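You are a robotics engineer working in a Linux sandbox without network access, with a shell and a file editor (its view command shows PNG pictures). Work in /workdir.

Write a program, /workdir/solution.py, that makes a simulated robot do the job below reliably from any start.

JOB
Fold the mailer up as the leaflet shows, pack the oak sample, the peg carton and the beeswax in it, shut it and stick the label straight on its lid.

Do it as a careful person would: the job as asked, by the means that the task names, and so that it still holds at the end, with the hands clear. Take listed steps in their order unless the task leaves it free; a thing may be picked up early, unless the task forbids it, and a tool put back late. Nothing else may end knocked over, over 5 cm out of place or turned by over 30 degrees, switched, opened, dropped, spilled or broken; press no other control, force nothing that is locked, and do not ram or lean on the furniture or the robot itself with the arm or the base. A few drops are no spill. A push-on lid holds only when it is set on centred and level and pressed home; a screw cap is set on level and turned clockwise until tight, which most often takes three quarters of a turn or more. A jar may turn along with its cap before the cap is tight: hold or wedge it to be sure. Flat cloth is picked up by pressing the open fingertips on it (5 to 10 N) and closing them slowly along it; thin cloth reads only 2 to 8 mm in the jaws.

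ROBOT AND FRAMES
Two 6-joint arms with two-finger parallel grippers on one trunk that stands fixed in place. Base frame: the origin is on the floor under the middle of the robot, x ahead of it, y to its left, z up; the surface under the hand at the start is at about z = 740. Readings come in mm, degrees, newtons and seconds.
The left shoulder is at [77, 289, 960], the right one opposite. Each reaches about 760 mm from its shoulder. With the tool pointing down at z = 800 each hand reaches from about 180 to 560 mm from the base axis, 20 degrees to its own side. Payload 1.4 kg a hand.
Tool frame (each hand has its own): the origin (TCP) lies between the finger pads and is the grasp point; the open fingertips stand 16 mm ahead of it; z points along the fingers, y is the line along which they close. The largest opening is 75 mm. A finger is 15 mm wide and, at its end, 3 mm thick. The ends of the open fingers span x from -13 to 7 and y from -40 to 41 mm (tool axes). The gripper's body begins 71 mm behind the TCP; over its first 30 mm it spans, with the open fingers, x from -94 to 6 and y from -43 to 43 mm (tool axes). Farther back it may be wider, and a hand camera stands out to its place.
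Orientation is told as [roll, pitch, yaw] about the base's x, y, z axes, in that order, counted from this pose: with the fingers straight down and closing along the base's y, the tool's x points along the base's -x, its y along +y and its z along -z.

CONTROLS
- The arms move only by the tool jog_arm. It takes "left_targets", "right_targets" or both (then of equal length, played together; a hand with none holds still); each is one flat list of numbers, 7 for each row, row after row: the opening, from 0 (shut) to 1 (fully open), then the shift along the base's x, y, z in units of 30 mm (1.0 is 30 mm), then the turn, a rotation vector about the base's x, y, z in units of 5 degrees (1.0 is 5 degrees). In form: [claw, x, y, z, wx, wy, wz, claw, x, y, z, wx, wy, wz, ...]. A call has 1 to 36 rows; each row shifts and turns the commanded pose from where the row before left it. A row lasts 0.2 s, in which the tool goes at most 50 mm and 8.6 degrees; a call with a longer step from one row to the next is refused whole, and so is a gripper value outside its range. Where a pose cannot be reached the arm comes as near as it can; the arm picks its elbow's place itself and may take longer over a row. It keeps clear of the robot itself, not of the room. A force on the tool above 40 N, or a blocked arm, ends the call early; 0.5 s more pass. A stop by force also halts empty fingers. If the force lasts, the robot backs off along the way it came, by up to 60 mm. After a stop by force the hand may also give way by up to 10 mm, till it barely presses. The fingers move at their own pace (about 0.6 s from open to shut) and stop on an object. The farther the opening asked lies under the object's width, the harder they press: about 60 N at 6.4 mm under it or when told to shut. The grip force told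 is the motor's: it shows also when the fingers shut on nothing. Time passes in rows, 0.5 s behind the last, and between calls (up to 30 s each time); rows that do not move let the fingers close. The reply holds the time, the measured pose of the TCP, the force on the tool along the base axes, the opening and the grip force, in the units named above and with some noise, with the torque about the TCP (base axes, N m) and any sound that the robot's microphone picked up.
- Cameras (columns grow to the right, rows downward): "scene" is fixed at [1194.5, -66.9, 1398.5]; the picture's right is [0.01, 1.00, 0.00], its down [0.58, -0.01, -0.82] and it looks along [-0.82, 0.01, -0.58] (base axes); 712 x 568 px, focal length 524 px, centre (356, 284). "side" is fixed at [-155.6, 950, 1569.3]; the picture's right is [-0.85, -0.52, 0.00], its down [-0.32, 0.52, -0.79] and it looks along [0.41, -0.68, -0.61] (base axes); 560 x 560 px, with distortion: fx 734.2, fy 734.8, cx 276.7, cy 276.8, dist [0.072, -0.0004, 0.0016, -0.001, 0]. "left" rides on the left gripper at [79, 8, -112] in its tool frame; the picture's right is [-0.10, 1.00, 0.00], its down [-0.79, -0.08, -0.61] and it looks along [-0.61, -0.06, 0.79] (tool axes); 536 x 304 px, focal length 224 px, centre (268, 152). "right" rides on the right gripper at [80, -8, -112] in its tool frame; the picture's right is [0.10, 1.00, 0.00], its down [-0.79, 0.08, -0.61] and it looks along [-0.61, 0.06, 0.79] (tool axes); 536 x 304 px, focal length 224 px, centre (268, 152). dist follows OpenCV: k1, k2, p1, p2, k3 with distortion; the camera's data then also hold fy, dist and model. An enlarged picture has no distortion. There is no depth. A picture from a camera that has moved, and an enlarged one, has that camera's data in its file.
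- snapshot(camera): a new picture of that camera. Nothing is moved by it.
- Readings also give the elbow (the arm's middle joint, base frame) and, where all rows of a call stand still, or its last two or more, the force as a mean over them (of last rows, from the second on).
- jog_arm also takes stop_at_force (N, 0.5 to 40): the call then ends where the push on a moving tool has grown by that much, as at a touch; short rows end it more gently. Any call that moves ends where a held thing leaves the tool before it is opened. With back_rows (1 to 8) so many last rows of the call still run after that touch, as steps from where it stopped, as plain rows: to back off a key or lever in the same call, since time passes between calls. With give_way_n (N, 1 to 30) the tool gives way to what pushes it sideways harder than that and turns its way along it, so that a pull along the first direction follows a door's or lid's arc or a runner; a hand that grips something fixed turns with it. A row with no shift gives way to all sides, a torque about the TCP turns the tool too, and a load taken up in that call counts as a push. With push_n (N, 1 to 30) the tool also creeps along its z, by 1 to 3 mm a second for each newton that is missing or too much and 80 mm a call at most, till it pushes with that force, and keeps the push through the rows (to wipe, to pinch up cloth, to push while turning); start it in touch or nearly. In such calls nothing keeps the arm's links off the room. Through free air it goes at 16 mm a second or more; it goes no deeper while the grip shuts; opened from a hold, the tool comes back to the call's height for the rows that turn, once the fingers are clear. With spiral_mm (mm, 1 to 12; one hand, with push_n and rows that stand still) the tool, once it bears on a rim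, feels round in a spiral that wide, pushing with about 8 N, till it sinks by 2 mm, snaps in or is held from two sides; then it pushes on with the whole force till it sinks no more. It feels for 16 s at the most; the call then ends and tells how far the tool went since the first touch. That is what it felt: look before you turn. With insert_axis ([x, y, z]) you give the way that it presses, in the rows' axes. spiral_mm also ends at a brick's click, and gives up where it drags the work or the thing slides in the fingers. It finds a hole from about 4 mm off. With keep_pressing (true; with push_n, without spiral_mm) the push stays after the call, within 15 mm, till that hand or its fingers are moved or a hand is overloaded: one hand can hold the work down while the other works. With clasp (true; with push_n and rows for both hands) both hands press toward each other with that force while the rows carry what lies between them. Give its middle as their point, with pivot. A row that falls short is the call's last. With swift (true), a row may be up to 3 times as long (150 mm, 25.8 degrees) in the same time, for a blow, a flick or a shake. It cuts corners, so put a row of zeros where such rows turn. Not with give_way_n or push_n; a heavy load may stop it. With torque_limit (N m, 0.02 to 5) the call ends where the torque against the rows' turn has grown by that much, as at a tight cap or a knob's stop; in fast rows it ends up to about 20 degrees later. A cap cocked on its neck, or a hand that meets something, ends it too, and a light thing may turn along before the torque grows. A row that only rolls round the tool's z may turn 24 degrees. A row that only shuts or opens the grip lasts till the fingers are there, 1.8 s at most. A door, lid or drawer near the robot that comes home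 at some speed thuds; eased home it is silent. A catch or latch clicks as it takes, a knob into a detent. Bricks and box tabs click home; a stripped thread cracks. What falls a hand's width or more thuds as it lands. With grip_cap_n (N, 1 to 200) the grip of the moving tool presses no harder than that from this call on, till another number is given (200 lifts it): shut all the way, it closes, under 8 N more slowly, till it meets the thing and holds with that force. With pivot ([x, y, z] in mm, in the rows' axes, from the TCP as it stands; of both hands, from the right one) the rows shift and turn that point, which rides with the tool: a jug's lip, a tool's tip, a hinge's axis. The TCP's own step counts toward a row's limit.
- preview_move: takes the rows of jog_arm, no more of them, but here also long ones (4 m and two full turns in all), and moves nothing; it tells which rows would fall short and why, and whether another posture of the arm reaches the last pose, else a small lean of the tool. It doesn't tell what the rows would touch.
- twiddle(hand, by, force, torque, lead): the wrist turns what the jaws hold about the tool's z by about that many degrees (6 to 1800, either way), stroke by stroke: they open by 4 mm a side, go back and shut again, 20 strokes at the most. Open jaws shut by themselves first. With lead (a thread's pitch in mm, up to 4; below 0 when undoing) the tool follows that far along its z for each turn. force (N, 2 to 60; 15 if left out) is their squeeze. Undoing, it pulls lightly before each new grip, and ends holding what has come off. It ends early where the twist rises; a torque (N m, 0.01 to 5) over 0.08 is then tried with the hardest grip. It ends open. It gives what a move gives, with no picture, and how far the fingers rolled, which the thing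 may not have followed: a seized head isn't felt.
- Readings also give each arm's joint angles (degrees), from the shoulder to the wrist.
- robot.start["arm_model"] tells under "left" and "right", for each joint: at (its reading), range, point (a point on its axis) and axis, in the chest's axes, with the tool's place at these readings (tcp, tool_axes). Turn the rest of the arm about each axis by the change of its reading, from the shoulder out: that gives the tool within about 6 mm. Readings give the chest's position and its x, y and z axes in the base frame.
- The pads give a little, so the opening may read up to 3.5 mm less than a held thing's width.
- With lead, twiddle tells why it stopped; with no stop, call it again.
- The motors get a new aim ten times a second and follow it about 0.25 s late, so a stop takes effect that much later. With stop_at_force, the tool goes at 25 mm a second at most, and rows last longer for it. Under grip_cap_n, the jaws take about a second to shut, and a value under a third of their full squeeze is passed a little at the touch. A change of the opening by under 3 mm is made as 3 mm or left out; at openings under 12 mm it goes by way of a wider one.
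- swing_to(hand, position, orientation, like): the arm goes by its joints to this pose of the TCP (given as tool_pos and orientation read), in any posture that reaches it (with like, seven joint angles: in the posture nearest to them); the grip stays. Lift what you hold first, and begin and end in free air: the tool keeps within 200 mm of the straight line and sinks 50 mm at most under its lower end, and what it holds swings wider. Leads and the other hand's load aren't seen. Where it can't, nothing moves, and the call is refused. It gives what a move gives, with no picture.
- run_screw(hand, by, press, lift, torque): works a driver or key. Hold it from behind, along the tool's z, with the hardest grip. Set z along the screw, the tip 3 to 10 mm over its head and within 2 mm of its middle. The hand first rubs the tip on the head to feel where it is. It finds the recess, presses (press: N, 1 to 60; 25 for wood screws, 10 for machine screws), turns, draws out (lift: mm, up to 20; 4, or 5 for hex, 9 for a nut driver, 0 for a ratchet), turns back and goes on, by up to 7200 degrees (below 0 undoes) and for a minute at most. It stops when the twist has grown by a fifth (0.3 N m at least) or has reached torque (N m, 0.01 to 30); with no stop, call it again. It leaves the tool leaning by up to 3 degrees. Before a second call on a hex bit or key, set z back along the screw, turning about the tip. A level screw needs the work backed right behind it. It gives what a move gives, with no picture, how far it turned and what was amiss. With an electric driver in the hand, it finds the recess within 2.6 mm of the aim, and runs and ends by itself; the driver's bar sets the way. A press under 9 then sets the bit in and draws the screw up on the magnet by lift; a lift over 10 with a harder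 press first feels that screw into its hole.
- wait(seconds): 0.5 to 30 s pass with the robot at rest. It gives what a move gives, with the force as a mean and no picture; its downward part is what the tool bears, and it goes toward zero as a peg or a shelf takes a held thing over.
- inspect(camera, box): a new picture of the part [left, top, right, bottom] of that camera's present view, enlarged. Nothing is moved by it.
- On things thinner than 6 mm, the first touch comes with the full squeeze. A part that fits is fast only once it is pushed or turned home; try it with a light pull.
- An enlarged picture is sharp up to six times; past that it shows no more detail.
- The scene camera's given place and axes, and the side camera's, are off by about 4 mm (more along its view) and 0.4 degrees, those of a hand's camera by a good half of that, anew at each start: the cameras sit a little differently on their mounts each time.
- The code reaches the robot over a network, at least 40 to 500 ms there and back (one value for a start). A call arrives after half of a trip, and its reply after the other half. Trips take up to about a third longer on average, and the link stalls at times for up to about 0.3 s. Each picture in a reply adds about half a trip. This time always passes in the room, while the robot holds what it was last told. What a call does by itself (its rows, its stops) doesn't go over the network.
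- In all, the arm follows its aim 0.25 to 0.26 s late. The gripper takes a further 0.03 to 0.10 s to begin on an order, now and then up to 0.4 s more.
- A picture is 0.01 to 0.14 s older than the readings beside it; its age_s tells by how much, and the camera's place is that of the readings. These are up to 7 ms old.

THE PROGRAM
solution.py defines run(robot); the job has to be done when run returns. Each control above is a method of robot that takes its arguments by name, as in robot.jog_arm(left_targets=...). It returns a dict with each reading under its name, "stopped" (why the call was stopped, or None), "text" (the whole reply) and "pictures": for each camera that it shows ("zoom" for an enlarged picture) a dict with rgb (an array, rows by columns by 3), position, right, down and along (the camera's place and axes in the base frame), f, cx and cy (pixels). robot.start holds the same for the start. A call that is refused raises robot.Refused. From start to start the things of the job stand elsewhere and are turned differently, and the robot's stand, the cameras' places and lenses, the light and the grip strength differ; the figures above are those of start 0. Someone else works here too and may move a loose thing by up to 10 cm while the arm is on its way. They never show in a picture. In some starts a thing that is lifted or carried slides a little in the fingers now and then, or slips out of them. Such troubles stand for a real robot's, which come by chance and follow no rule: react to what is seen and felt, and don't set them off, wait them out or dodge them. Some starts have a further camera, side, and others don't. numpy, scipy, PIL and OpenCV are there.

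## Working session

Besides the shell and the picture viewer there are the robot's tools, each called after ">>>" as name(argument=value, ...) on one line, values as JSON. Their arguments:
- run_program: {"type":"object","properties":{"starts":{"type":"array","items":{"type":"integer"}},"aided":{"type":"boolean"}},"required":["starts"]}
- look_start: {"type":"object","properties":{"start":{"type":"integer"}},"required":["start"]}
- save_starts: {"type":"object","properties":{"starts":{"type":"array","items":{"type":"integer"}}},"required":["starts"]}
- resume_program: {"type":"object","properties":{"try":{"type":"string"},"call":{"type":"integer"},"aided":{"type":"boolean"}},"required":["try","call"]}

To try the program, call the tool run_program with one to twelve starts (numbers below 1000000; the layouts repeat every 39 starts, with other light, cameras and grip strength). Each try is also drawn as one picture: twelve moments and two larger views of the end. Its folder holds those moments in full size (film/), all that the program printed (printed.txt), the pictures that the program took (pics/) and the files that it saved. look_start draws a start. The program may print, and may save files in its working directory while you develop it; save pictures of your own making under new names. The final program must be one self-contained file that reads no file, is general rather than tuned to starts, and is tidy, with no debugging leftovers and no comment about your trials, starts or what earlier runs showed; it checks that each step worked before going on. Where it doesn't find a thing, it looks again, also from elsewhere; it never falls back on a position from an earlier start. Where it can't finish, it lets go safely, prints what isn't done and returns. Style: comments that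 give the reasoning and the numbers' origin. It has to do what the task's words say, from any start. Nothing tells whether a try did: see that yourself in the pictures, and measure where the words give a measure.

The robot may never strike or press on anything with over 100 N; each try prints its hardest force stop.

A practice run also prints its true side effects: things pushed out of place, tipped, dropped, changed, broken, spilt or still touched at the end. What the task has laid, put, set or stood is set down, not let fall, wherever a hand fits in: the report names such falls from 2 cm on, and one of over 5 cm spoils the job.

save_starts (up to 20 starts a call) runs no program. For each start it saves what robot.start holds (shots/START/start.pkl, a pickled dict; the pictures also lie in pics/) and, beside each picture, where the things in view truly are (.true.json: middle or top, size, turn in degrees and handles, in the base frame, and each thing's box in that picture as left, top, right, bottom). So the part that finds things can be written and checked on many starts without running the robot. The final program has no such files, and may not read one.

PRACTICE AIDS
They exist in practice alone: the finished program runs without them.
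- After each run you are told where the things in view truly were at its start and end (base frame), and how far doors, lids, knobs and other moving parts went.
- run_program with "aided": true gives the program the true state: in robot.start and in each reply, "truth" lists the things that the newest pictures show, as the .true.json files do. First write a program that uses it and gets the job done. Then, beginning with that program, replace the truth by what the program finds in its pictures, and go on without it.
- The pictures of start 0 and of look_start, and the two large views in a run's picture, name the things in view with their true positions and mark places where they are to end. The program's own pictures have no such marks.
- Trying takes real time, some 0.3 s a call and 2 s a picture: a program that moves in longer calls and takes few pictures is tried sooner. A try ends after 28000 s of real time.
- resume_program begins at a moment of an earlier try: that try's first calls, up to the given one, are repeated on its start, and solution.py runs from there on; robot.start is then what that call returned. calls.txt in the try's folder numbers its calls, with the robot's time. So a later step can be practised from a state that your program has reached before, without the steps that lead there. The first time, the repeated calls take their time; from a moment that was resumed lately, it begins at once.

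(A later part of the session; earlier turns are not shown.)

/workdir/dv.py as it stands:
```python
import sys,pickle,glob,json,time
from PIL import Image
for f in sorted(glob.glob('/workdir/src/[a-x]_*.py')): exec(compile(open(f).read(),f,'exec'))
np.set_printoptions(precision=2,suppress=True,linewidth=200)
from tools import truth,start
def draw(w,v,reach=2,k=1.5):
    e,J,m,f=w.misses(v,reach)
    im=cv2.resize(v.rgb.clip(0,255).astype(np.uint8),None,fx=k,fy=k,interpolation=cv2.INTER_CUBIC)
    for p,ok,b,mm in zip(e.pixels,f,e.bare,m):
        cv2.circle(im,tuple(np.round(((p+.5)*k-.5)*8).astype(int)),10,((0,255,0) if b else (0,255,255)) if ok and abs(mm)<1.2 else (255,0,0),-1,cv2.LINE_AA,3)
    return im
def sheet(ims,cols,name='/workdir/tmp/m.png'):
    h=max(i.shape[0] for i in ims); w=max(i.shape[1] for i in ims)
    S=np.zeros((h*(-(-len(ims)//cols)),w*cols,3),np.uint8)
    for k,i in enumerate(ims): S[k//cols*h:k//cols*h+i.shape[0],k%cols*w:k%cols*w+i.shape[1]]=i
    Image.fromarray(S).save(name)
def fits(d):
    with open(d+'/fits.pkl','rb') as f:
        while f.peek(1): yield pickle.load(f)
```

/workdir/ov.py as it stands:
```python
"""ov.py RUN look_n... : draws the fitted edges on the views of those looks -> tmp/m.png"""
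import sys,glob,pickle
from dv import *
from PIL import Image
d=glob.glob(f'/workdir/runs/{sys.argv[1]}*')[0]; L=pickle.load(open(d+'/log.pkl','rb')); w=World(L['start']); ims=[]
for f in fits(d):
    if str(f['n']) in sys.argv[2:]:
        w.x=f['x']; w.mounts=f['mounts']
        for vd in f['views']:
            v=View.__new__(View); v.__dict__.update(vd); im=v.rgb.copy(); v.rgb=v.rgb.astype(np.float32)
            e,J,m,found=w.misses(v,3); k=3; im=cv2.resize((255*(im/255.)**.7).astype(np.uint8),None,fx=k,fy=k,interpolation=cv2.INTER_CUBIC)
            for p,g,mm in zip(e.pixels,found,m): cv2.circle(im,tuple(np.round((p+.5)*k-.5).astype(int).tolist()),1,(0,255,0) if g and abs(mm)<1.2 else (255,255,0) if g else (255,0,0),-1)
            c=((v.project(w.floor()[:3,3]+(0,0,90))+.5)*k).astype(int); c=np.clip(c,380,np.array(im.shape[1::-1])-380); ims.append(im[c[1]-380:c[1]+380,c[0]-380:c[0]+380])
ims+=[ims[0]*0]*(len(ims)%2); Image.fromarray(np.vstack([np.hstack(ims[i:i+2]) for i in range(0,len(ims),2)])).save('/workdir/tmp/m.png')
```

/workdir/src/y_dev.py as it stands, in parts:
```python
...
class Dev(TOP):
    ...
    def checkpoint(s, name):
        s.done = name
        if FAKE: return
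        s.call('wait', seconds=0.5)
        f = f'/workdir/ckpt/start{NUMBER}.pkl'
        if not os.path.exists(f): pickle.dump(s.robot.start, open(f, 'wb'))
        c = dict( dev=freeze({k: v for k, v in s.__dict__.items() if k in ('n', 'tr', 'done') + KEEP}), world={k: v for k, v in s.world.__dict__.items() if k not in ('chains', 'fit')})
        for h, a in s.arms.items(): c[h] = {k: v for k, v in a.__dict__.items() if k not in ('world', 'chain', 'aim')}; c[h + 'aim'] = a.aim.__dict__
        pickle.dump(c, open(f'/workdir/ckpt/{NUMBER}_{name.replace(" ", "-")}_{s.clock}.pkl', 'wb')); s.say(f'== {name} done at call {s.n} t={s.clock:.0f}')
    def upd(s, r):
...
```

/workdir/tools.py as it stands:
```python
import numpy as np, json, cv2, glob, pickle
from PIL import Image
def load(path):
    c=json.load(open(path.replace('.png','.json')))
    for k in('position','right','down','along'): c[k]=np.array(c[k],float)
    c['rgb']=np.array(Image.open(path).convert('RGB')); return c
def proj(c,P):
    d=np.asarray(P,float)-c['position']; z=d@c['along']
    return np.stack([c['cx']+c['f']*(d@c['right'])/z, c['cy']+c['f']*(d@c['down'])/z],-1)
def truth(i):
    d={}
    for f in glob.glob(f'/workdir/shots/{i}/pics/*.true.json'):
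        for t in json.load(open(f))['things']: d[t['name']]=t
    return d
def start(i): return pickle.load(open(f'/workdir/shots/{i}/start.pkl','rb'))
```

```bash
cd /workdir; tail -8 tmp/mem.txt; sed -n 8,16p tmp/mem.txt; for d in runs/058_*; do echo "== $d"; grep -E "TROUBLE|NOT DONE|FAILED|END|Error|lies|seen|^==" $d/log.txt | sed -E 's/ +/ /g' | cut -c1-150 | awk '/^==/{printf "%s| ", $0; next} {print}' | sed -E 's/== //g; s/ done at call//g; s/fold the |crease the //g' ; done
```

```text
  RSS %CPU CMD
18:16:42
Mem:            3984         559        3158          13         499        3425
  RSS %CPU CMD
  RSS %CPU CMD
17:55:42
Mem:            3984        1240        2428          13         543        2743
  RSS %CPU CMD
17:56:42
== runs/058_start14
 seen 26 beeswax 0.80 352+278j -1 err -1.5 -0.6 0.0 z=748 tilt=0
 seen 26 peg carton 0.77 443+480j 17 err -2.4 0.4 -0.6 z=748 tilt=0
 seen 26 oak sample 0.61 643+359j 124 err -3.5 -3.2 -0.4 z=748 tilt=0
 seen 26 label 0.76 485-312j 82 err -2.9 -0.3 0.3 z=815 tilt=0
lies {'ears': array([394.9, 49.6, -97. ]), 'box': array([394.9, 49.6, -97. ]), 'lid': array([390.1, 4.9, -90.1])} 0.003091846001172986
look round 27 t=41|  seen 30 beeswax 0.91 349+274j -2 err -4.7 -5.2 0.0 z=748 tilt=0
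 seen 32 beeswax 0.86 350+272j 2 err -3.8 -6.8 0.0 z=748 tilt=0
make room 41 t=65| right back ear 129 t=202| right front ear 162 t=253| left back ear 206 t=318| left front ear 237 t=366| right flap 256 t=409| left flap 277 t=452| front wall 314 t=523| raise the walls and roll the right side 393 t=673| TROUBLE roll the left side the mailer does not look as it should
roll the left side 417 t=721| TROUBLE bring the box the card is not in the jaws
TROUBLE bring the box the card is not in the jaws
TROUBLE bring the box the card is not in the jaws
TROUBLE bring the box the card is not in the jaws
FAILED bring the box could not bring the box
END 471 814.9 cpu 46 wall 1228 MB 311
== runs/058_start20
 seen 26 beeswax 0.86 336+261j 1 err -2.4 -1.3 0.0 z=748 tilt=0
 seen 26 peg carton 0.80 337+398j 12 err -2.0 -1.1 0.2 z=748 tilt=0
 seen 26 oak sample 0.61 524+393j 98 err -1.7 -3.0 0.2 z=748 tilt=0
 seen 26 label 0.72 487-372j 94 err 0.3 -1.3 -0.3 z=815 tilt=0
lies {'ears': array([391.6, -6.3, -86.9]), 'box': array([391.6, -6.3, -86.9]), 'lid': array([390. , 4.7, -90.1])} 0.0003135628664159002
look round 27 t=42|  seen 30 beeswax 0.90 334+255j 2 err -3.9 -7.1 0.0 z=748 tilt=0
 seen 32 beeswax 0.89 335+254j 1 err -3.2 -7.7 0.0 z=748 tilt=0
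make room 44 t=70| TROUBLE right back ear the mailer could not be brought within reach
FAILED right back ear a pose was out of reach
END 176 338.0 cpu 23 wall 356 MB 270
== runs/058_start25
 seen 26 beeswax 0.90 357+332j 2 err -0.3 0.9 0.0 z=748 tilt=0
 seen 26 peg carton 0.88 277+289j 90 err 1.3 2.2 -1.0 z=748 tilt=0
 seen 26 oak sample 0.62 525+335j 107 err -1.1 0.0 -0.3 z=748 tilt=0
 seen 26 label 0.67 263-353j 97 err 0.5 2.2 -0.0 z=815 tilt=0
lies {'ears': array([385.3, -16.3, -86.5]), 'box': array([385.3, -16.3, -86.5]), 'lid': array([390.1, 4.9, -90.1])} 0.0008438470647114175
look round 27 t=38| make room 28 t=39| TROUBLE right back ear the right back ear did not come up
right back ear 182 t=250| right front ear 216 t=301| left back ear 250 t=352| left front ear 283 t=402| right flap 304 t=444| left flap 324 t=486| front wall 368 t=572| raise the walls and roll the right side 451 t=726| roll the left side 478 t=775| bring the box 479 t=776|  seen 484 oak sample 0.69 524+338j 107 err -2.1 2.8 -0.2 z=748 tilt=0
 seen 486 oak sample 0.62 525+336j 107 err -1.1 1.3 -0.3 z=748 tilt=0
 seen 500 oak sample 0.62 392-25j 97 err 2.7 -11.9 2.0 z=751 tilt=0
pack 0 501 t=819|  seen 507 peg carton 0.82 276+283j 90 err -0.0 -4.3 -1.0 z=748 tilt=0
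 seen 509 peg carton 0.79 277+282j 90 err 1.2 -4.8 -1.0 z=748 tilt=0
 seen 521 peg carton 0.20 378-6j 48 err -12.1 10.8 -46.8 z=767 tilt=0
 seen 533 peg carton 0.45 898+419j 38 err 508.4 435.5 -57.3 z=767 tilt=0
NOT DONE pack
TROUBLE pack no finger fits behind the peg carton
TROUBLE pack no finger fits behind the peg carton
TROUBLE pack no finger fits behind the peg carton
FAILED pack 1 could not pack
END 564 912.2 cpu 30 wall 1370 MB 253
== runs/058_start32
 seen 26 beeswax 0.88 283+335j 1 err -3.7 2.2 0.0 z=748 tilt=0
 seen 26 peg carton 0.78 449+345j 40 err -7.6 3.9 -0.3 z=748 tilt=0
 seen 26 oak sample 0.62 526+213j 17 err -4.3 1.3 -0.5 z=748 tilt=0
 seen 26 label 0.75 355-340j 100 err -4.4 2.8 0.4 z=815 tilt=0
lies {'ears': array([391. , 54.8, -97.4]), 'box': array([391. , 54.8, -97.4]), 'lid': array([390.1, 4.9, -90.1])} 0.0034136180036227768
look round 27 t=31|  seen 30 oak sample 0.70 527+215j 17 err -2.9 2.9 0.2 z=748 tilt=0
 seen 32 oak sample 0.62 525+214j 17 err -5.2 2.1 -0.1 z=748 tilt=0
 seen 43 peg carton 0.80 446+350j 40 err -9.4 2.0 0.7 z=748 tilt=0
 seen 45 peg carton 0.73 446+349j 39 err -9.1 1.5 0.1 z=748 tilt=0
make room 56 t=74| right back ear 116 t=147| right front ear 145 t=185| TROUBLE left back ear a pose was out of reach
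TROUBLE left back ear a pose was out of reach
TROUBLE left back ear a pose was out of reach
TROUBLE left back ear the left back ear did not come up
FAILED left back ear a pose was out of reach
END 321 411.1 cpu 31 wall 586 MB 225
== runs/058_start7
 seen 26 beeswax 0.90 314+355j 0 err -4.0 2.8 0.0 z=748 tilt=0
 seen 26 peg carton 0.76 420+373j 111 err -3.4 2.9 5.9 z=748 tilt=0
 seen 26 oak sample 0.65 525+377j 67 err -5.7 2.4 -0.6 z=748 tilt=0
 seen 26 label 0.78 388-331j 96 err -5.3 4.7 -0.7 z=815 tilt=0
lies {'ears': array([393.8, 37.5, -99.7]), 'box': array([393.8, 37.5, -99.7]), 'lid': array([390.1, 4.9, -90.1])} 0.0026986521924281972
look round 27 t=29| make room 28 t=30| right back ear 151 t=164| right front ear 191 t=209| left back ear 247 t=270| left front ear 281 t=314| right flap 300 t=350| left flap 323 t=389| front wall 356 t=444| TROUBLE raise the walls and roll the right side the mailer does not look as it should
TROUBLE raise the walls and roll the right side the card is not in the jaws
raise the walls and roll the right side 475 t=631| TROUBLE roll the left side the card is not in the jaws
TROUBLE roll the left side the card is not in the jaws
TROUBLE roll the left side the card is not in the jaws
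TROUBLE roll the left side the card is not in the jaws
FAILED roll the left side could not roll the left side
END 510 695.6 cpu 32 wall 1092 MB 220
== runs/058_start9
 seen 26 beeswax 0.86 587+137j 1 err -1.8 0.0 0.0 z=748 tilt=0
 seen 26 peg carton 0.83 566+337j 70 err -6.4 0.9 -1.0 z=748 tilt=0
 seen 26 oak sample 0.71 356+247j 64 err -3.7 0.3 -0.2 z=748 tilt=0
 seen 26 label 0.81 496-323j 95 err -3.7 1.6 -0.3 z=815 tilt=0
lies {'ears': array([395.4, 36.1, -99.2]), 'box': array([395.4, 36.1, -99.2]), 'lid': array([390.1, 4.9, -90.1])} 0.002671401683113077
look round 27 t=35|  seen 30 beeswax 0.90 591+133j 2 err 2.1 -4.0 0.0 z=748 tilt=0
 seen 32 beeswax 0.87 592+131j 2 err 2.8 -5.6 0.0 z=748 tilt=0
 seen 45 oak sample 0.76 356+251j 63 err -3.8 3.6 -0.6 z=748 tilt=0
 seen 47 oak sample 0.68 356+249j 64 err -4.0 2.3 -0.3 z=748 tilt=0
make room 56 t=85| right back ear 131 t=192| right front ear 161 t=236| left back ear 222 t=316| left front ear 256 t=364| right flap 277 t=407| left flap 296 t=445| front wall 330 t=508| raise the walls and roll the right side 411 t=653| roll the left side 441 t=703| bring the box 442 t=704|  seen 447 oak sample 0.72 338+353j 89 err -3.9 2.1 -0.8 z=748 tilt=0
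 seen 449 oak sample 0.66 338+352j 90 err -3.6 1.0 -0.1 z=748 tilt=0
 seen 461 oak sample 0.65 404+30j 87 err 0.7 -8.3 1.1 z=751 tilt=0
pack 0 462 t=743|  seen 468 peg carton 0.80 567+332j 71 err -4.8 -4.4 -0.4 z=748 tilt=0
 seen 470 peg carton 0.80 567+331j 71 err -4.9 -5.4 0.1 z=748 tilt=0
 seen 484 peg carton 0.17 443-5j 176 err 39.1 -35.1 89.8 z=767 tilt=0
 seen 496 peg carton 0.27 718+165j 154 err 313.8 135.3 67.7 z=767 tilt=0
 seen 508 peg carton 0.25 719+166j 156 err 315.3 135.8 70.2 z=767 tilt=0
TROUBLE pack the peg carton was not found
 seen 518 peg carton 0.18 405+18j 84 err 1.0 -12.4 -1.7 z=767 tilt=0
 seen 530 peg carton 0.28 718+165j 154 err 313.8 135.4 67.7 z=767 tilt=0
 seen 542 peg carton 0.25 719+166j 156 err 314.9 136.1 70.1 z=767 tilt=0
TROUBLE pack the peg carton was not found
 seen 552 peg carton 0.18 406+33j 90 err 1.7 3.3 3.9 z=767 tilt=0
 seen 564 peg carton 0.27 719+165j 154 err 314.5 134.8 67.9 z=767 tilt=0
 seen 576 peg carton 0.25 719+166j 155 err 314.9 135.6 69.2 z=767 tilt=0
TROUBLE pack the peg carton was not found
 seen 586 peg carton 0.19 406+33j 90 err 1.7 3.3 4.0 z=767 tilt=0
 seen 598 peg carton 0.27 719+165j 155 err 314.9 135.0 68.9 z=767 tilt=0
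 seen 610 peg carton 0.25 720+166j 157 err 315.7 135.8 70.7 z=767 tilt=0
TROUBLE pack the peg carton was not found
FAILED pack 1 could not pack
END 615 924.5 cpu 31 wall 1278 MB 284
```

```bash
cd /workdir && cat > L.sh <<'E'
#!/bin/bash
# L.sh RUN START FROM TO [width]: log lines between two calls
awk -v a=$3 -v b=$4 '{n=($1=="look"||$1=="seen")?$2:$1; if (n ~ /^[0-9]+$/) c=n+0; if (c>=a && c<=b) print}' /workdir/runs/$1_start$2/log.txt | sed -E 's/ +/ /g; s/\[ /[/g; s/\.0([],])/\1/g; s/ (lfe|rfe|lbe|rbe)=(9[0-5]|8[89])//g' | cut -c1-${5:-210}
E
chmod +x L.sh; ./L.sh 058 14 360 420
```

```text
360 t=616 up: r [92 -12 27] err[4 0 -11] w3.3 g5 F[1 0 6] M=394,49,741,-94,0 row=19 low=18 fw=83
361 t=618 both: l [-88 7 67] err[1 4 1] w64.4 g0 F[-1 2 21] M=393,49,741,-95,0 rfe=87 row=19 low=18 fw=88
365 t=626 alone: l [-89 8 67] err[0 5 1] w64.4 g0 F[-1 2 20] M=393,49,741,-95,0 low=18 bw=89 fw=88
 look 367 234/359 [390.2 49.4 -94.6] fr=88 ba=88 li=-30 ro=20 lo=18 | M=393,49,741,-95,0 low=18 bw=89 fw=88
371 t=637 upright: r [92 -9 132] err[-3 3 2] w74.6 g0 F[1 -1 1] M=393,49,742,-95,0 riw=7 rwt=8 low=18 row=84
372 t=640 level: r [36 -17 70] err[2 2 -5] w71.0 g0 F[1 1 4] M=393,49,741,-95,0 rwt=86 riw=12 row=89 low=18
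373 t=641 45: r [56 -17 36] err[6 2 -5] w50.2 g1 F[2 -2 3] M=393,49,741,-95,0 row=89 riw=46 rwt=98 low=18
374 t=643 72: r [64 -16 33] err[-4 3 2] w27.7 g0 F[4 -4 2] M=393,49,741,-95,0 riw=57 row=89 rwt=98 low=18 fw=89
375 t=645 pinched 0: r [83 -17 30] err[-6 2 1] w22.1 g15 F[1 0 4] M=393,49,741,-95,0 riw=64 row=89 rwt=98 low=18 fw=89
376 t=648 pinched 13: r [86 -17 31] err[-3 2 2] w15.5 g29 F[-6 3 4] M=393,49,741,-95,0 riw=99 row=89 rwt=73 low=18
377 t=650 pinched 13: r [87 -16 32] err[-2 3 3] w15.2 g54 F[-9 7 4] M=393,49,741,-95,0 riw=99 row=89 rwt=74 low=18
378 t=652 pinched 0: r [89 -18 31] err[0 1 2] w8.6 g53 F[3 -1 4] M=393,49,741,-95,0 riw=104 row=90 rwt=76 low=18
379 t=654 opened: r [90 -19 29] err[0 0 0] w31.7 g0 F[-4 3 -2] M=393,49,741,-95,0 row=90 riw=101 rwt=78 low=18
 look 382 274/493 [390.9 48.7 -94.4] fr=88 ba=88 li=-30 ro=89 rt=90 ri=90 lo=18 | M=393,49,741,-95,0 rwt=78 low=18 riw=101 row=90
 386 ['heard: click, click', ('heard', 'click, click')]
386 t=662 home: r [89 -4 70] err[2 -4 -2] w0.0 g42 F[-1 2 17] M=393,49,741,-95,0 rwt=81 riw=98 row=90 low=18
 look 392 223/437 [389.6 47.6 -94.3] fr=88 ba=88 li=-30 ro=89 rt=90 ri=90 lo=18 | M=392,49,741,-94,0 rwt=81 low=18 row=90 riw=98
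== raise the walls and roll the right side done at call 393 t=673
395 t=677 holds: r [99 -4 66] err[10 -7 -7] w65.0 g0 F[0 1 23] M=392,48,749,-94,5 rwt=81 riw=98 row=90 low=18 fw=88
399 t=688 upright: l [-90 -12 133] err[5 0 3] w74.9 g0 F[0 4 -2] M=382,16,823,-98,61 rwt=93 riw=87 row=90 fw=88 bw=87 low=-14
 400 ['the left forearm leant on something, up to 4 N', ('the left forearm leant on something, up to 4 N', '')]
400 t=691 level: l [-40 -25 68] err[-6 -6 -8] w71.0 g0 F[-1 1 1] M=382,16,823,-98,62 rwt=93 riw=87 row=90 fw=88 bw=87 li=-45 low=-7
401 t=693 45: l [-67 -29 32] err[-17 -10 -9] w50.2 g0 F[-2 -5 1] M=382,16,823,-98,62 rwt=93 riw=87 row=90 fw=88 bw=87 li=-45
402 t=694 72: l [-75 -23 29] err[-6 -4 -1] w27.4 g0 F[-3 -4 1] M=382,16,823,-98,62 rwt=93 riw=87 row=90 fw=88 bw=87 li=-45 low=7
403 t=696 pinched 0: l [-92 -25 24] err[-3 -6 -5] w0.0 g42 F[-1 -3 0] M=382,16,823,-98,62 rwt=93 riw=87 row=90 fw=88 bw=87 li=-45 low=11
404 t=698 opened: l [-93 -24 26] err[-3 -5 -3] w32.0 g0 F[1 -1 -2] M=382,16,823,-98,62 rwt=93 riw=87 row=90 fw=88 bw=87 li=-45 low=11
 look 407 0/431 [389.6 47.6 -94.3] fr=88 ba=88 li=-30 ro=89 rt=90 ri=90 lo=90 lt=90 li=90 | M=382,15,823,-98,62 rwt=93 riw=87 row=90 fw=88 bw=87 low=14
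 look 407 41/362 [387.6 29.7 -100.7] fr=88 ba=88 li=-30 ro=89 rt=90 ri=90 lo=90 lt=90 li=90 | M=382,15,823,-98,62 rwt=93 riw=87 row=90 fw=88 bw=87 low=14
 look 407 12/300 [375.8 -37. -109.8] fr=88 ba=88 li=-30 ro=89 rt=90 ri=90 lo=90 lt=90 li=90 | M=382,15,823,-98,62 rwt=93 riw=87 row=90 fw=88 bw=87 low=14
 look 407 6/211 [506.1 -70.4 -134.4] fr=88 ba=88 li=-30 ro=89 rt=90 ri=90 lo=90 lt=90 li=90 | M=382,15,823,-98,62 rwt=93 riw=87 row=90 fw=88 bw=87 low=14
TROUBLE roll the left side the mailer does not look as it should
 look 412 35/345 [410.3 51.8 -91.9] fr=88 ba=88 li=-30 ro=89 rt=90 ri=90 lo=92 lt=2 li=12 | M=373,-53,900,-92,75 rwt=93 riw=87 row=90 fw=85 bw=85 li=-31
 look 412 0/354 [414.6 22.6 -83.6] fr=88 ba=88 li=-30 ro=89 rt=90 ri=90 lo=90 li=2 | M=373,-53,900,-92,75 rwt=93 riw=87 row=90 fw=85 bw=85 li=-31
 look 412 1/395 [442.7 -14.2 -76.2] fr=88 ba=88 li=-30 ro=89 rt=90 ri=90 lo=77 lt=2 li=2 | M=373,-53,900,-92,75 rwt=93 riw=87 row=90 fw=85 bw=85 li=-31
 look 412 5/297 [508.4 -73.3 -55.3] fr=88 ba=88 li=-30 ro=89 rt=90 ri=90 lo=30 li=2 | M=373,-53,900,-92,75 rwt=93 riw=87 row=90 fw=85 bw=85 li=-31
 look 416 53/1011 [402.3 54.4 -94.7] fr=88 ba=88 li=-30 ro=89 rt=90 ri=90 lo=93 lt=3 li=13 | M=373,-53,900,-92,75 rwt=93 riw=87 row=90 fw=85 bw=85 li=-31
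 look 416 59/1045 [410.4 14.8 -91.1] fr=88 ba=88 li=-30 ro=89 rt=90 ri=90 lo=91 lt=2 li=2 | M=373,-53,900,-92,75 rwt=93 riw=87 row=90 fw=85 bw=85 li=-31
 look 416 4/1044 [449.6 -12.7 -77.6] fr=88 ba=88 li=-30 ro=89 rt=90 ri=90 lo=77 lt=2 | M=373,-53,900,-92,75 rwt=93 riw=87 row=90 fw=85 bw=85 li=-31
 look 416 19/942 [509.6 -73.1 -55.9] fr=88 ba=88 li=-30 ro=89 rt=90 ri=90 lo=45 li=30 | M=373,-53,900,-92,75 rwt=93 riw=87 row=90 fw=85 bw=85 li=-31
== roll the left side done at call 417 t=721
```

View /workdir/runs/058_start14/film.png

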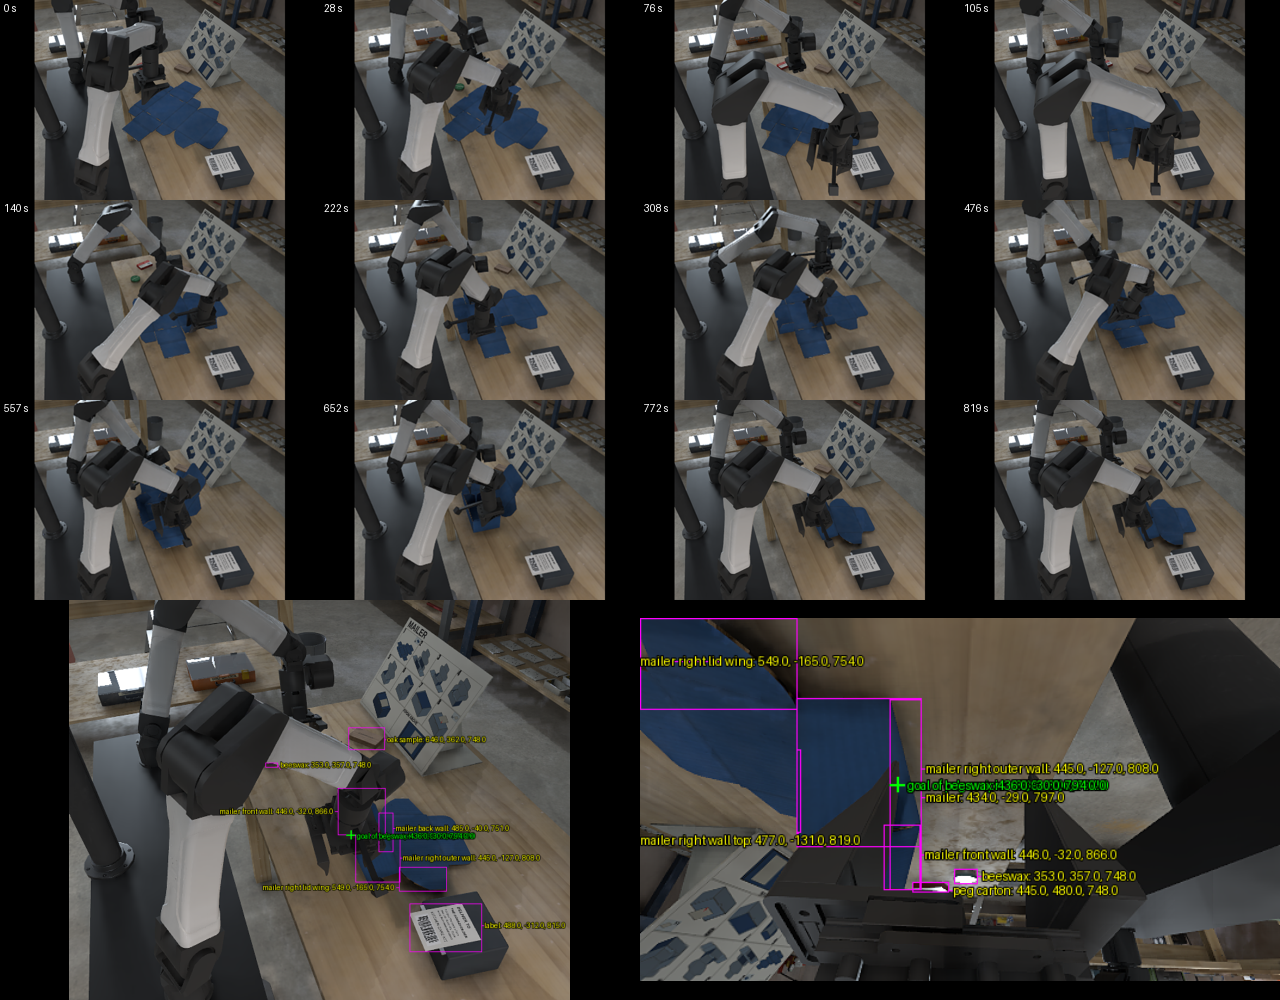

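```bash
cd /workdir && ./L.sh 058 7 356 440 200
```

```text
360 t=452 pinched: r [89 107 45] err[0 1 0] w2.0 g57 F[2 -3 1] M=381,46,742,-98,0 row=18 low=19
361 t=455 back 32: r [90 -11 1] err[1 2 1] w2.0 g56 F[-1 3 2] M=381,46,741,-98,0 row=18 bw=32 low=19
 look 363 242/456 [376.3 49.2 -98.6] fr=49 ba=32 rfe=97 rbe=100 ro=20 lo=20 | M=381,46,741,-98,0 row=18 bw=32 low=19
365 t=462 pinched: l [-90 76 65] err[-1 1 2] w2.0 g57 F[0 -1 2] M=381,46,741,-98,0 row=18 low=19 bw=32
371 t=472 back 63: l [-90 18 1] err[-1 0 1] w2.0 g57 F[0 3 7] M=381,46,741,-98,0 low=19 bw=62
 look 373 192/323 [377.2 49.7 -98.5] fr=49 ba=63 rfe=97 rbe=100 ro=20 lo=20 | M=381,46,741,-98,0 low=19 bw=62
375 t=478 bent: r [67 177 67] err[-1 -1 3] w0.0 g40 F[-1 0 4] l [-89 18 2] err[-1 1 2] w2.0 g57 F[0 4 5] M=382,46,741,-98,0 li=-64 low=19 bw=62
 look 379 251/397 [377.2 48.8 -98. ] fr=49 ba=62 li=-33 rfe=97 rbe=100 ro=20 lo=20 | M=382,46,741,-98,0 low=19 bw=62 row=18
383 t=492 pinched: r [89 44 62] err[1 1 -1] w2.0 g57 F[4 -6 0] M=382,46,742,-98,0 low=19 row=18 bw=62
389 t=502 back 94: r [89 30 0] err[0 1 0] w2.0 g57 F[-2 4 11] M=382,46,742,-98,0 row=18 bw=92 low=19
 look 391 142/294 [375. 47.7 -98.5] fr=49 ba=94 li=-33 rfe=96 rbe=100 ro=20 lo=20 | M=382,46,742,-98,0 row=18 bw=92 low=19
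393 t=506 landed: l [-91 34 65] err[-2 -1 -2] w64.4 g0 F[0 1 17] M=382,46,741,-98,0 row=18 low=19
397 t=513 alone: l [-91 34 65] err[-2 -1 -2] w64.4 g0 F[0 1 18] M=382,46,742,-98,0 low=19 bw=92 row=18
 look 399 251/358 [377.7 49.4 -98.2] fr=49 ba=93 li=-33 rfe=96 rbe=100 ro=20 lo=20 | M=382,46,742,-98,0 low=19 bw=92 row=18
401 t=520 pinched: r [90 -59 63] err[1 -2 -2] w2.0 g57 F[3 -1 2] M=382,46,741,-98,0 low=19 row=18 fw=48
402 t=522 front: r [92 -8 42] err[4 4 -2] w2.9 g4 F[6 -9 3] M=384,45,741,-97,0 row=18 low=19 fw=90
403 t=523 up: r [91 -12 40] err[3 0 2] w2.9 g4 F[0 1 13] M=384,45,741,-97,0 row=18 low=19 fw=90
404 t=525 both: l [-91 0 65] err[-2 -3 -2] w64.4 g0 F[1 3 20] M=384,45,741,-97,0 row=18 low=19 fw=91
408 t=531 alone: l [-91 0 65] err[-3 -3 -2] w64.4 g0 F[0 3 19] M=384,45,742,-97,0 low=19 fw=91 bw=91
 look 410 218/342 [379.3 49.7 -96.7] fr=91 ba=93 li=-33 rfe=96 rbe=100 ro=20 lo=20 | M=384,45,742,-97,0 low=19 fw=91 bw=91
412 t=539 upright: r [91 -10 133] err[-4 2 3] w74.8 g0 F[4 -3 0] M=384,45,745,-97,2 riw=6 rwt=7 low=19 row=84
413 t=542 level: r [40 -18 72] err[6 1 -3] w70.8 g0 F[2 1 4] M=383,45,741,-97,0 rwt=70 riw=29 row=90 lfe=87 low=19
414 t=543 45: r [57 -19 37] err[7 0 -3] w49.3 g1 F[3 -2 2] M=383,45,741,-97,0 row=90 riw=74 rwt=72 lfe=87 low=19 fw=91
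415 t=544 72: r [67 -19 32] err[-2 0 2] w27.8 g1 F[5 -3 1] M=383,45,742,-97,0 riw=83 row=88 rwt=75 lfe=87 low=19 fw=91
416 t=546 pinched 0: r [91 -20 28] err[2 -1 -1] w10.4 g5 F[3 -2 3] M=383,45,741,-97,0 riw=110 row=90 rwt=69 lfe=87 low=19
417 t=548 opened: r [85 -18 29] err[-5 1 0] w32.5 g0 F[-7 5 -2] M=383,45,742,-97,0 riw=93 row=89 rwt=66 lfe=87 low=19 fw=91
 look 420 136/422 [381.4 54.1 -95.4] fr=91 ba=93 li=-33 rfe=96 rbe=100 ro=90 rt=90 ri=90 lo=20 | M=383,46,749,-97,5 riw=60 rwt=44 lfe=86 lbe=87 row=66 low=19
425 t=555 home: r [87 1 74] err[0 1 2] w0.0 g41 F[0 2 17] M=383,46,741,-97,0 riw=73 lfe=86 lbe=87 rwt=46 row=54 low=19
 look 431 18/384 [386.1 52.5 -96.3] fr=91 ba=93 li=-33 rfe=96 rbe=100 ro=90 rt=90 ri=90 lo=20 | M=388,45,765,-97,23 rwt=41 riw=54 row=50 low=19
 look 431 18/333 [402.8 28.8 -93.9] fr=91 ba=93 li=-33 rfe=96 rbe=100 ro=90 rt=90 ri=90 lo=20 | M=388,45,765,-97,23 rwt=41 riw=54 row=50 low=19
 look 431 12/327 [396.7 21.9 -93.3] fr=91 ba=93 li=-33 rfe=96 rbe=100 ro=90 rt=90 ri=90 lo=20 | M=388,45,765,-97,23 rwt=41 riw=54 row=50 low=19
 look 431 23/331 [379.6 24. -98. ] fr=91 ba=93 li=-33 rfe=96 rbe=100 ro=90 rt=90 ri=90 lo=20 | M=388,45,765,-97,23 rwt=41 riw=54 row=50 low=19
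TROUBLE raise the walls and roll the right side the mailer does not look as it should
 look 435 223/532 [380.5 48.4 -97. ] fr=86 ba=25 li=-33 rfe=96 rbe=100 ro=76 ri=20 lo=20 | M=388,45,765,-97,23 rwt=41 riw=54 row=50 low=19
439 t=575 pinched: l [-88 84 60] err[0 0 0] w2.0 g58 F[-1 0 0] M=388,45,765,-97,23 rwt=41 low=19 riw=54 bw=45 row=50
440 t=579 back 63: l [-88 19 -1] err[0 1 -1] w2.0 g57 F[1 3 4] M=385,45,742,-97,0 low=19 rwt=41 riw=54 bw=60 row=49
```

```bash
cd /workdir && ./L.sh 058 20 44 176 150 | head -50; ./L.sh 058 32 145 175 200
```

```text
 look 51 435/580 [490.3 23.9 -9.8] | M=492,26,742,-10,0 
push left (-207+54j) -0.3-1.0j 108.0 -> 492-17j 8
 look 60 499/627 [505.4 -21.2 11.1] | M=507,-20,742,11,0 
push right (-207-54j) -0.3+1.0j 108.0 -> 477+12j -7
 look 70 443/597 [487.1 22.7 -6.6] | M=489,24,742,-7,0 
push left (-131+117.5j) 0.2-1.0j 108.0 -> 517-45j 11
 look 77 470/598 [531.1 -33.2 10.8] | M=533,-32,742,11,0 
push right (-207-54j) -0.3+1.0j 88.0 -> 508-6j -4
 look 87 388/559 [514.3 6.9 -3. ] | M=516,8,742,-3,0 
push left (-207+54j) -0.3-1.0j 88.0 -> 519-27j 12
 look 95 486/622 [529. -28.9 13.9] | M=531,-27,742,14,0 
push right (-207-54j) -0.3+1.0j 108.0 -> 499+3j -4
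 look 102 424/588 [506.8 12.3 -3.5] | M=508,14,742,-3,0 
push left (-207+54j) -0.3-1.0j 108.0 -> 513-28j 15
 look 110 479/619 [527.6 -29.8 17.8] | M=529,-28,742,18,0 
push right (-207-54j) -0.3+1.0j 108.0 -> 496+0j 0
 look 117 411/611 [499.9 7.3 1.8] | M=501,9,742,2,0 
push right (-207-54j) -0.3+1.0j 70.0 -> 484+31j -10
 look 125 416/577 [489.1 39.8 -10.3] | M=491,41,742,-10,0 
push left (-207+54j) -0.3-1.0j 108.0 -> 491-2j 8
 look 132 502/632 [502.1 -2.4 9.4] | M=503,-1,742,9,0 
push right (-207-54j) -0.3+1.0j 108.0 -> 475+32j -8
 look 140 430/591 [485.5 41.7 -7.4] | M=487,43,742,-7,0 
push left (-207+54j) -0.3-1.0j 70.0 -> 486+15j 4
 look 150 508/631 [497.1 14.5 4.9] | M=498,16,742,5,0 
push right (-207-54j) -0.3+1.0j 54.0 -> 484+32j -4
 look 157 426/583 [488.8 36.6 -4. ] | M=490,38,742,-4,0 
push left (-131+117.5j) 0.2-1.0j 108.0 -> 521-29j 13
 look 166 454/597 [532.7 -18.9 13.3] | M=534,-17,742,13,0 
push right (-207-54j) -0.3+1.0j 108.0 -> 503+14j -4
 look 173 415/583 [511.5 23. -3.8] | M=513,25,742,-4,0 
TROUBLE fold the right back ear the mailer could not be brought within reach
 176 ['right hand out of reach, approached as far as the arm can: row 7 (row 7: joint 4 at its end (1 is at the shoulder); short by 23.0 mm and 5.0 de
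FAILED fold the right back ear a pose was out of reach
END 176 338.0 cpu 23 wall 356 MB 270
 148 ['left hand out of reach, approached as far as the arm can: row 13 (row 13: joint 4 at its end (1 is at the shoulder); short by 6.0 mm and 4.0 degrees)']
TROUBLE fold the left back ear a pose was out of reach
 look 154 621/735 [396.2 57.3 -98.8] | M=401,55,742,-99,0
 158 ['left hand out of reach, approached as far as the arm can: row 13 (row 13: joint 4 at its end (1 is at the shoulder); short by 5.0 mm and 4.0 degrees)']
TROUBLE fold the left back ear a pose was out of reach
 look 164 619/744 [400.1 54.8 -97.1] | M=404,52,741,-97,0
 168 ['left hand out of reach, approached as far as the arm can: row 13 (row 13: joint 4 at its end (1 is at the shoulder); short by 4.0 mm and 3.0 degrees)']
TROUBLE fold the left back ear a pose was out of reach
 look 174 616/744 [404.3 52.2 -95.9] | M=408,50,741,-96,0
```

```bash
cd /workdir; grep -l -i "def slide\|def drag" runs/*/solution.py runs/*/*.py bak/* bak/*/* old/* 2>/dev/null | head; ls runs/058_start20 runs | tr '\n' ' ' | cut -c1-1500
```

```text
runs/027_start28/solution.py
runs/027_start7/solution.py
runs/028_start7/solution.py
runs/029_start7/solution.py
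runs/057_start37/solution.py
runs/058_start14/solution.py
runs/058_start20/solution.py
runs/058_start25/solution.py
runs/058_start32/solution.py
runs/058_start7/solution.py
runs: 003_start4 004_start32 005_start32 006_start32 007_start32 008_start32 009_start32 009_start7 010_start19 010_start32 010_start7 011_start30 011_start32 011_start4 012_start26 012_start32 012_start7 012_start71 013_start46 013_start7 013_start71 014_start25 014_start64 015_start25 015_start64 016_start25 017_start25 017_start64 018_start25 018_start64 019_start19 019_start25 019_start64 020_start25 020_start64 021_start25 021_start64 022_start15 022_start29 023_start6 023_start63 024_start15 024_start37 024_start6 025_start15 025_start54 026_start15 026_start54 027_start28 027_start7 028_start7 029_start7 030_start28 030_start7 031_start28 031_start7 032_start7 033_start7 034_start7 035_start7 036_start7 037_start7 038_start34 038_start37 038_start7 039_start34 040_start34 041_start34 041_start37 042_start34 043_start34 044_start37 045_start37 046_start37 047_start37 048_start37 049_start37 050_start37 051_start37 052_start37 053_start37 054_start37 055_start37 056_start39 056_start41 056_start42 056_start44 056_start48 056_start50 056_start52 056_start54 056_start55 056_start57 056_start62 056_start66 057_start37 058_start14 058_start20 058_start25 058_start32 058_start7 058_start9  runs/058_start20: calls.txt film film.png fits.pkl log.pkl log.txt pics printed.txt solution.py 
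```

```bash
cd /workdir && grep -A22 "def slide" runs/028_start7/solution.py | cut -c1-190; grep -i -B1 -A2 "slid\|slide" runs/027_start7/log.txt runs/028_start7/log.txt runs/027_start28/log.txt | sed -E 's/ +/ /g' | cut -c1-200 | head -30; grep -l "drag\|rub" runs/02[0-4]*/solution.py runs/01*/solution.py | head
```

```text
    def slide(self, hand, goal):
        """Drags the mailer by its floor; the fingertips grip card better than the table does."""
        self.hold(hand, (0, -8), (20, -10), OPEN, 6, -20)
        arm = self.arms[hand]
        grip = inverse(self.world.floor()) @ arm.tool()
        pressing = arm.aim.moved(inverse(self.world.floor()))
        command = goal
        for _ in range(3):
            self.push(110, 1, **{hand: [pressing.moved(command)]})
            reached = arm.tool() @ inverse(grip)
            x, y, yaw = *apply(arm.tool(), pressing.at)[:2], np.degrees(np.arctan2(reached[1, 0], reached[0, 0]))
            reached = shift(x, y, TABLE) @ spin(Z, yaw) @ shift(*-apply(grip, pressing.at)[:2])
            miss = between(reached, goal) * (1, 1, 0, 0, 0, 1)
            self.show(f"slid {miss}", hand)
            if np.linalg.norm(miss[:2]) < 6 and abs(miss[5]) < 2.5:
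                break
            command = nudge(miss, command[:3, 3]) @ command
        self.world.reset(self.world.at["mailer"], [*reached[:2, 3], yaw], [6, 6, 2])
        self.push(110, **{hand: [pressing.moved(self.world.floor())]})
        self.let_go(hand)
        self.survey(20)

    def raise_back(self, hand):
runs/027_start7/log.txt-== cal done at call 14 t=11
runs/027_start7/log.txt:17 t=16 slid [-14.1 5.1 0. 0. 0. -0.8]: l [ 4 -47 8] err[ 3 12 1] w75 M=348,-19,742,-89,0 
runs/027_start7/log.txt:18 t=16 slid [0.8 0.3 0. 0. 0. 0.3]: l [ -2 -62 8] err[ 3 11 0] w75 M=341,-16,742,-89,0 
runs/027_start7/log.txt- look 23 551/658 [341.2 -17. -88.7] | M=341,-17,742,-89,0 
runs/027_start7/log.txt-== p1 done at call 24 t=22
--
runs/027_start28/log.txt-== cal done at call 14 t=12
runs/027_start28/log.txt:17 t=17 slid [-6.7 -6.3 0. 0. 0. -0.8]: l [ 20 -33 9] err[-7 4 2] w75 M=338,-5,741,-96,0 
runs/027_start28/log.txt:18 t=18 slid [-2. -3.1 0. 0. 0. -0.2]: l [ 24 -38 10] err[-10 5 2] w75 M=335,-7,742,-96,0 
runs/027_start28/log.txt- look 23 467/640 [335.4 -7.1 -96. ] | M=335,-7,741,-96,0 
runs/027_start28/log.txt-== p1 done at call 24 t=24
```

```bash
cd /workdir && for r in 027_start28 027_start7 028_start7 029_start7; do echo == $r; grep -B1 -A1 "slid " runs/$r/log.txt | sed -E 's/ +/ /g' | cut -c1-160; done; ls bak old; grep -l "slide" runs/0[0-3]*/solution.py | tr '\n' ' '; grep -il "slid" runs/0[0-3]*/printed.txt runs/0[0-3]*/log.txt
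```

```text
== 027_start28
== cal done at call 14 t=12
17 t=17 slid [-6.7 -6.3 0. 0. 0. -0.8]: l [ 20 -33 9] err[-7 4 2] w75 M=338,-5,741,-96,0 
18 t=18 slid [-2. -3.1 0. 0. 0. -0.2]: l [ 24 -38 10] err[-10 5 2] w75 M=335,-7,742,-96,0 
 look 23 467/640 [335.4 -7.1 -96. ] | M=335,-7,741,-96,0 
== 027_start7
== cal done at call 14 t=11
17 t=16 slid [-14.1 5.1 0. 0. 0. -0.8]: l [ 4 -47 8] err[ 3 12 1] w75 M=348,-19,742,-89,0 
18 t=16 slid [0.8 0.3 0. 0. 0. 0.3]: l [ -2 -62 8] err[ 3 11 0] w75 M=341,-16,742,-89,0 
 look 23 551/658 [341.2 -17. -88.7] | M=341,-17,742,-89,0 
== 028_start7
== 029_start7
bak:
src_291720
src_ctx5
src_ctx6

old:
dev.py
e1.py
e2.py
e3.py
exp021.py
exp_hinge.py
fit0.py
g_fold_030.py
g_fold_031.py
g_fold_032.py
geo.py
kin.py
stages027.py
t1.py
t2.py
t3.py
t4.py
runs/027_start28/solution.py runs/027_start7/solution.py runs/028_start7/solution.py runs/029_start7/solution.py runs/027_start28/log.txt
runs/027_start7/log.txt
```

```bash
cd /workdir && python3 - <<'E'
from tools import truth
for i in range(39):
    t=truth(i); m=t['mailer']; f=lambda k:'%d,%d'%tuple(t[k]['centre'][:2]) if k in t else '?'
    print(i,'%d,%d,%d'%(*m['centre'][:2],m['yaw']),'L',f('label'),end=' | ' if i%3<2 else '\n')
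E
```

```text
0 351,-181,-100 L 443,-487 | 1 437,38,-90 L 360,-294 | 2 402,-41,-139 L 471,-411
3 456,-129,-101 L 242,-312 | 4 412,-100,-81 L 318,-481 | 5 271,93,-94 L 397,-247
6 274,-94,-88 L 486,-346 | 7 366,-20,-87 L 393,-336 | 8 326,70,-84 L 351,-332
9 403,6,-109 L 500,-325 | 10 374,-68,-106 L 481,-500 | 11 263,101,-96 L 419,-313
12 261,-35,-93 L 379,-460 | 13 428,-89,-120 L 386,-508 | 14 433,96,-151 L 488,-312
15 338,-95,-109 L 460,-405 | 16 424,-99,-89 L 284,-401 | 17 422,64,-92 L 576,-281
18 303,-104,-81 L 515,-392 | 19 357,22,-91 L 553,-295 | 20 511,-18,8 L 487,-371
21 364,-29,-107 L 429,-370 | 22 420,-109,-68 L 598,-356 | 23 463,-32,-33 L 328,-346
24 277,-68,-83 L 421,-391 | 25 405,-4,-104 L 263,-355 | 26 348,-21,-84 L 474,-247
27 291,48,-113 L 378,-246 | 28 347,0,-96 L 475,-380 | 29 325,-38,-94 L 257,-419
30 274,74,-98 L 418,-251 | 31 394,48,-79 L 270,-305 | 32 353,-7,-92 L 359,-343
33 329,106,-94 L 466,-242 | 34 366,63,-76 L 344,-378 | 35 443,48,-108 L 555,-363
36 357,104,-159 L 294,-345 | 37 343,-45,-116 L 269,-366 | 38 430,-116,-97 L 490,-469
```

```bash
cd /workdir && ./L.sh 058 25 28 182 150 | grep -v "look" | sed -E 's/M=[^ ]* //' | head -48; for s in 7 9 14 25 32; do echo -n "$s: "; grep -E " top:|^==|TROUBLE" runs/058_start$s/log.txt | sed -E 's/.* top:.* (.[bf]e)=([0-9]+) *$/\2/; s/.* top:.*/t/; s/^==.*/|/; s/TROUBLE.*/T/' | head -70 | tr '\n' ' '; echo; done
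```

```text
51 t=76 edge: r [142 88 2] err[-2 0 2] w32.3 g2 F[2 1 0] 
53 t=78 top: r [126 88 22] err[-14 0 0] w32.0 g0 F[1 -1 -1] 
60 t=86 edge: r [143 88 1] err[-1 0 2] w32.0 g2 F[2 1 -1] 
62 t=89 top: r [138 87 21] err[-2 -1 -1] w32.0 g1 F[2 3 -1] rbe=21
72 t=100 edge: r [142 89 2] err[-2 1 2] w32.3 g2 F[5 -4 0] rbe=5
74 t=106 top: r [49 87 9] err[2 -1 2] w32.0 g0 F[2 -5 7] rbe=172
85 t=119 edge: r [90 87 48] err[-18 -1 6] w32.0 g0 F[0 -1 1] M=381,-11,741,-92,0
87 t=123 top: r [46 87 10] err[0 -1 2] w32.0 g0 F[0 4 8] rbe=172
98 t=136 edge: r [91 84 47] err[-18 -4 6] w32.0 g0 F[2 -10 2] rbe=97
100 t=140 top: r [47 86 9] err[1 -2 2] w32.0 g0 F[3 -1 6] rbe=172
111 t=153 edge: r [90 85 47] err[-17 -3 6] w32.0 g0 F[2 -4 1] rbe=100
113 t=157 top: r [48 85 9] err[1 -3 2] w32.0 g0 F[4 -10 7] rbe=172
125 t=171 edge: r [89 89 48] err[-17 1 6] w32.0 g0 F[1 -6 1] rbe=102
127 t=176 top: r [47 90 10] err[0 2 2] w32.0 g0 F[1 -3 6] rbe=172
140 t=191 edge: r [91 90 48] err[-17 1 6] w32.0 g0 F[2 -4 1] rbe=102
142 t=196 top: r [47 89 9] err[1 1 2] w32.0 g0 F[1 2 6] rbe=172
155 t=211 edge: r [87 90 49] err[-19 2 7] w32.0 g0 F[1 -6 1] rbe=103
157 t=215 top: r [46 88 10] err[0 0 2] w32.0 g0 F[1 2 7] rbe=172
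170 t=231 edge: r [89 83 45] err[-17 -5 2] w32.0 g0 F[2 -5 0] rbe=103
172 t=235 top: r [49 84 9] err[3 -4 2] w32.0 g0 F[2 -4 8] rbe=172
TROUBLE fold the right back ear the right back ear did not come up
== fold the right back ear done at call 182 t=250
7: | | 17 20 172 172 172 172 172 172 | t 18 172 | 91 91 91 91 | 102 102 | 102 | t | | T T | T T T T 
9: | | 2 19 172 | 20 172 | 92 92 92 92 | 91 91 | 92 | t | | | | | | T T T T 
14: | | 18 17 19 172 | 20 172 | 93 93 92 | 93 93 | 92 | t | | | T | T T T T 
25: | | t 21 172 172 172 172 172 172 172 172 T | 20 172 | 92 92 | 104 104 | 92 | t | | | | | | T T T 
32: | | 14 19 172 | 19 172 | T T T 90 90 90 90 90 90 90 90 90 90 T 
```

```bash
cd /workdir && ./L.sh 058 25 72 100 150; ./L.sh 058 32 176 215 170 | head -20; python3 ov.py 058_start25 78 79 80 81 82 83
```

```text
72 t=100 edge: r [142 89 2] err[-2 1 2] w32.3 g2 F[5 -4 0] M=381,-11,741,-92,0 rbe=5
74 t=106 top: r [49 87 9] err[2 -1 2] w32.0 g0 F[2 -5 7] M=381,-11,741,-92,0 rbe=172
 look 78 202/384 [381.3 -10.2 -91.6] rbe=68 | M=381,-11,741,-92,0
 look 81 179/354 [381.5 -10.5 -91.6] rbe=68 | M=381,-11,741,-92,0
85 t=119 edge: r [90 87 48] err[-18 -1 6] w32.0 g0 F[0 -1 1] M=381,-11,741,-92,0
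87 t=123 top: r [46 87 10] err[0 -1 2] w32.0 g0 F[0 4 8] M=381,-11,741,-92,0 rbe=172
 look 91 222/404 [381.3 -10.6 -91.7] rbe=66 | M=381,-11,741,-92,0 rbe=97
 look 94 193/374 [381.4 -10.9 -91.6] rbe=66 | M=381,-11,741,-92,0 rbe=97
98 t=136 edge: r [91 84 47] err[-18 -4 6] w32.0 g0 F[2 -10 2] M=381,-11,741,-92,0 rbe=97
100 t=140 top: r [47 86 9] err[1 -2 2] w32.0 g0 F[3 -1 6] M=381,-11,741,-92,0 rbe=172
178 t=243 pinched: r [89 -107 44] err[0 -1 -1] w2.0 g54 F[0 1 1] M=409,49,741,-96,0
179 t=245 dragged: r [84 -120 43] err[0 2 -1] w2.0 g54 F[-3 4 0] M=399,52,742,-97,0
 look 186 631/731 [394.4 55.2 -97.3] | M=399,52,741,-97,0
 look 192 169/396 [396.5 55.2 -97.5] | M=399,52,741,-97,0
196 t=267 edge: l [-143 88 0] err[1 0 0] w32.1 g2 F[-5 -11 0] M=399,52,741,-97,0
198 t=269 top: l [-138 89 19] err[2 1 -2] w32.0 g2 F[-3 4 -1] M=399,52,741,-98,0 lbe=20
 look 202 190/412 [397.5 55. -97.8] lbe=4 | M=399,52,741,-98,0 lbe=4
208 t=278 edge: l [-142 87 1] err[1 -1 1] w32.3 g2 F[-4 3 -1] M=399,52,741,-98,0 lbe=4
210 t=283 top: l [-47 90 9] err[-1 2 2] w31.8 g0 F[-3 -12 7] M=399,52,741,-98,0 lbe=172
 look 214 99/412 [390.9 51.7 -97.1] lbe=61 | M=399,52,741,-98,0
 look 214 89/407 [390.4 50.8 -97. ] lbe=59 | M=399,52,741,-98,0
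 look 214 89/408 [390.4 50.8 -97. ] lbe=56 | M=399,52,741,-98,0
 look 214 90/410 [387.3 46.8 -97.7] lbe=52 | M=399,52,741,-98,0
```

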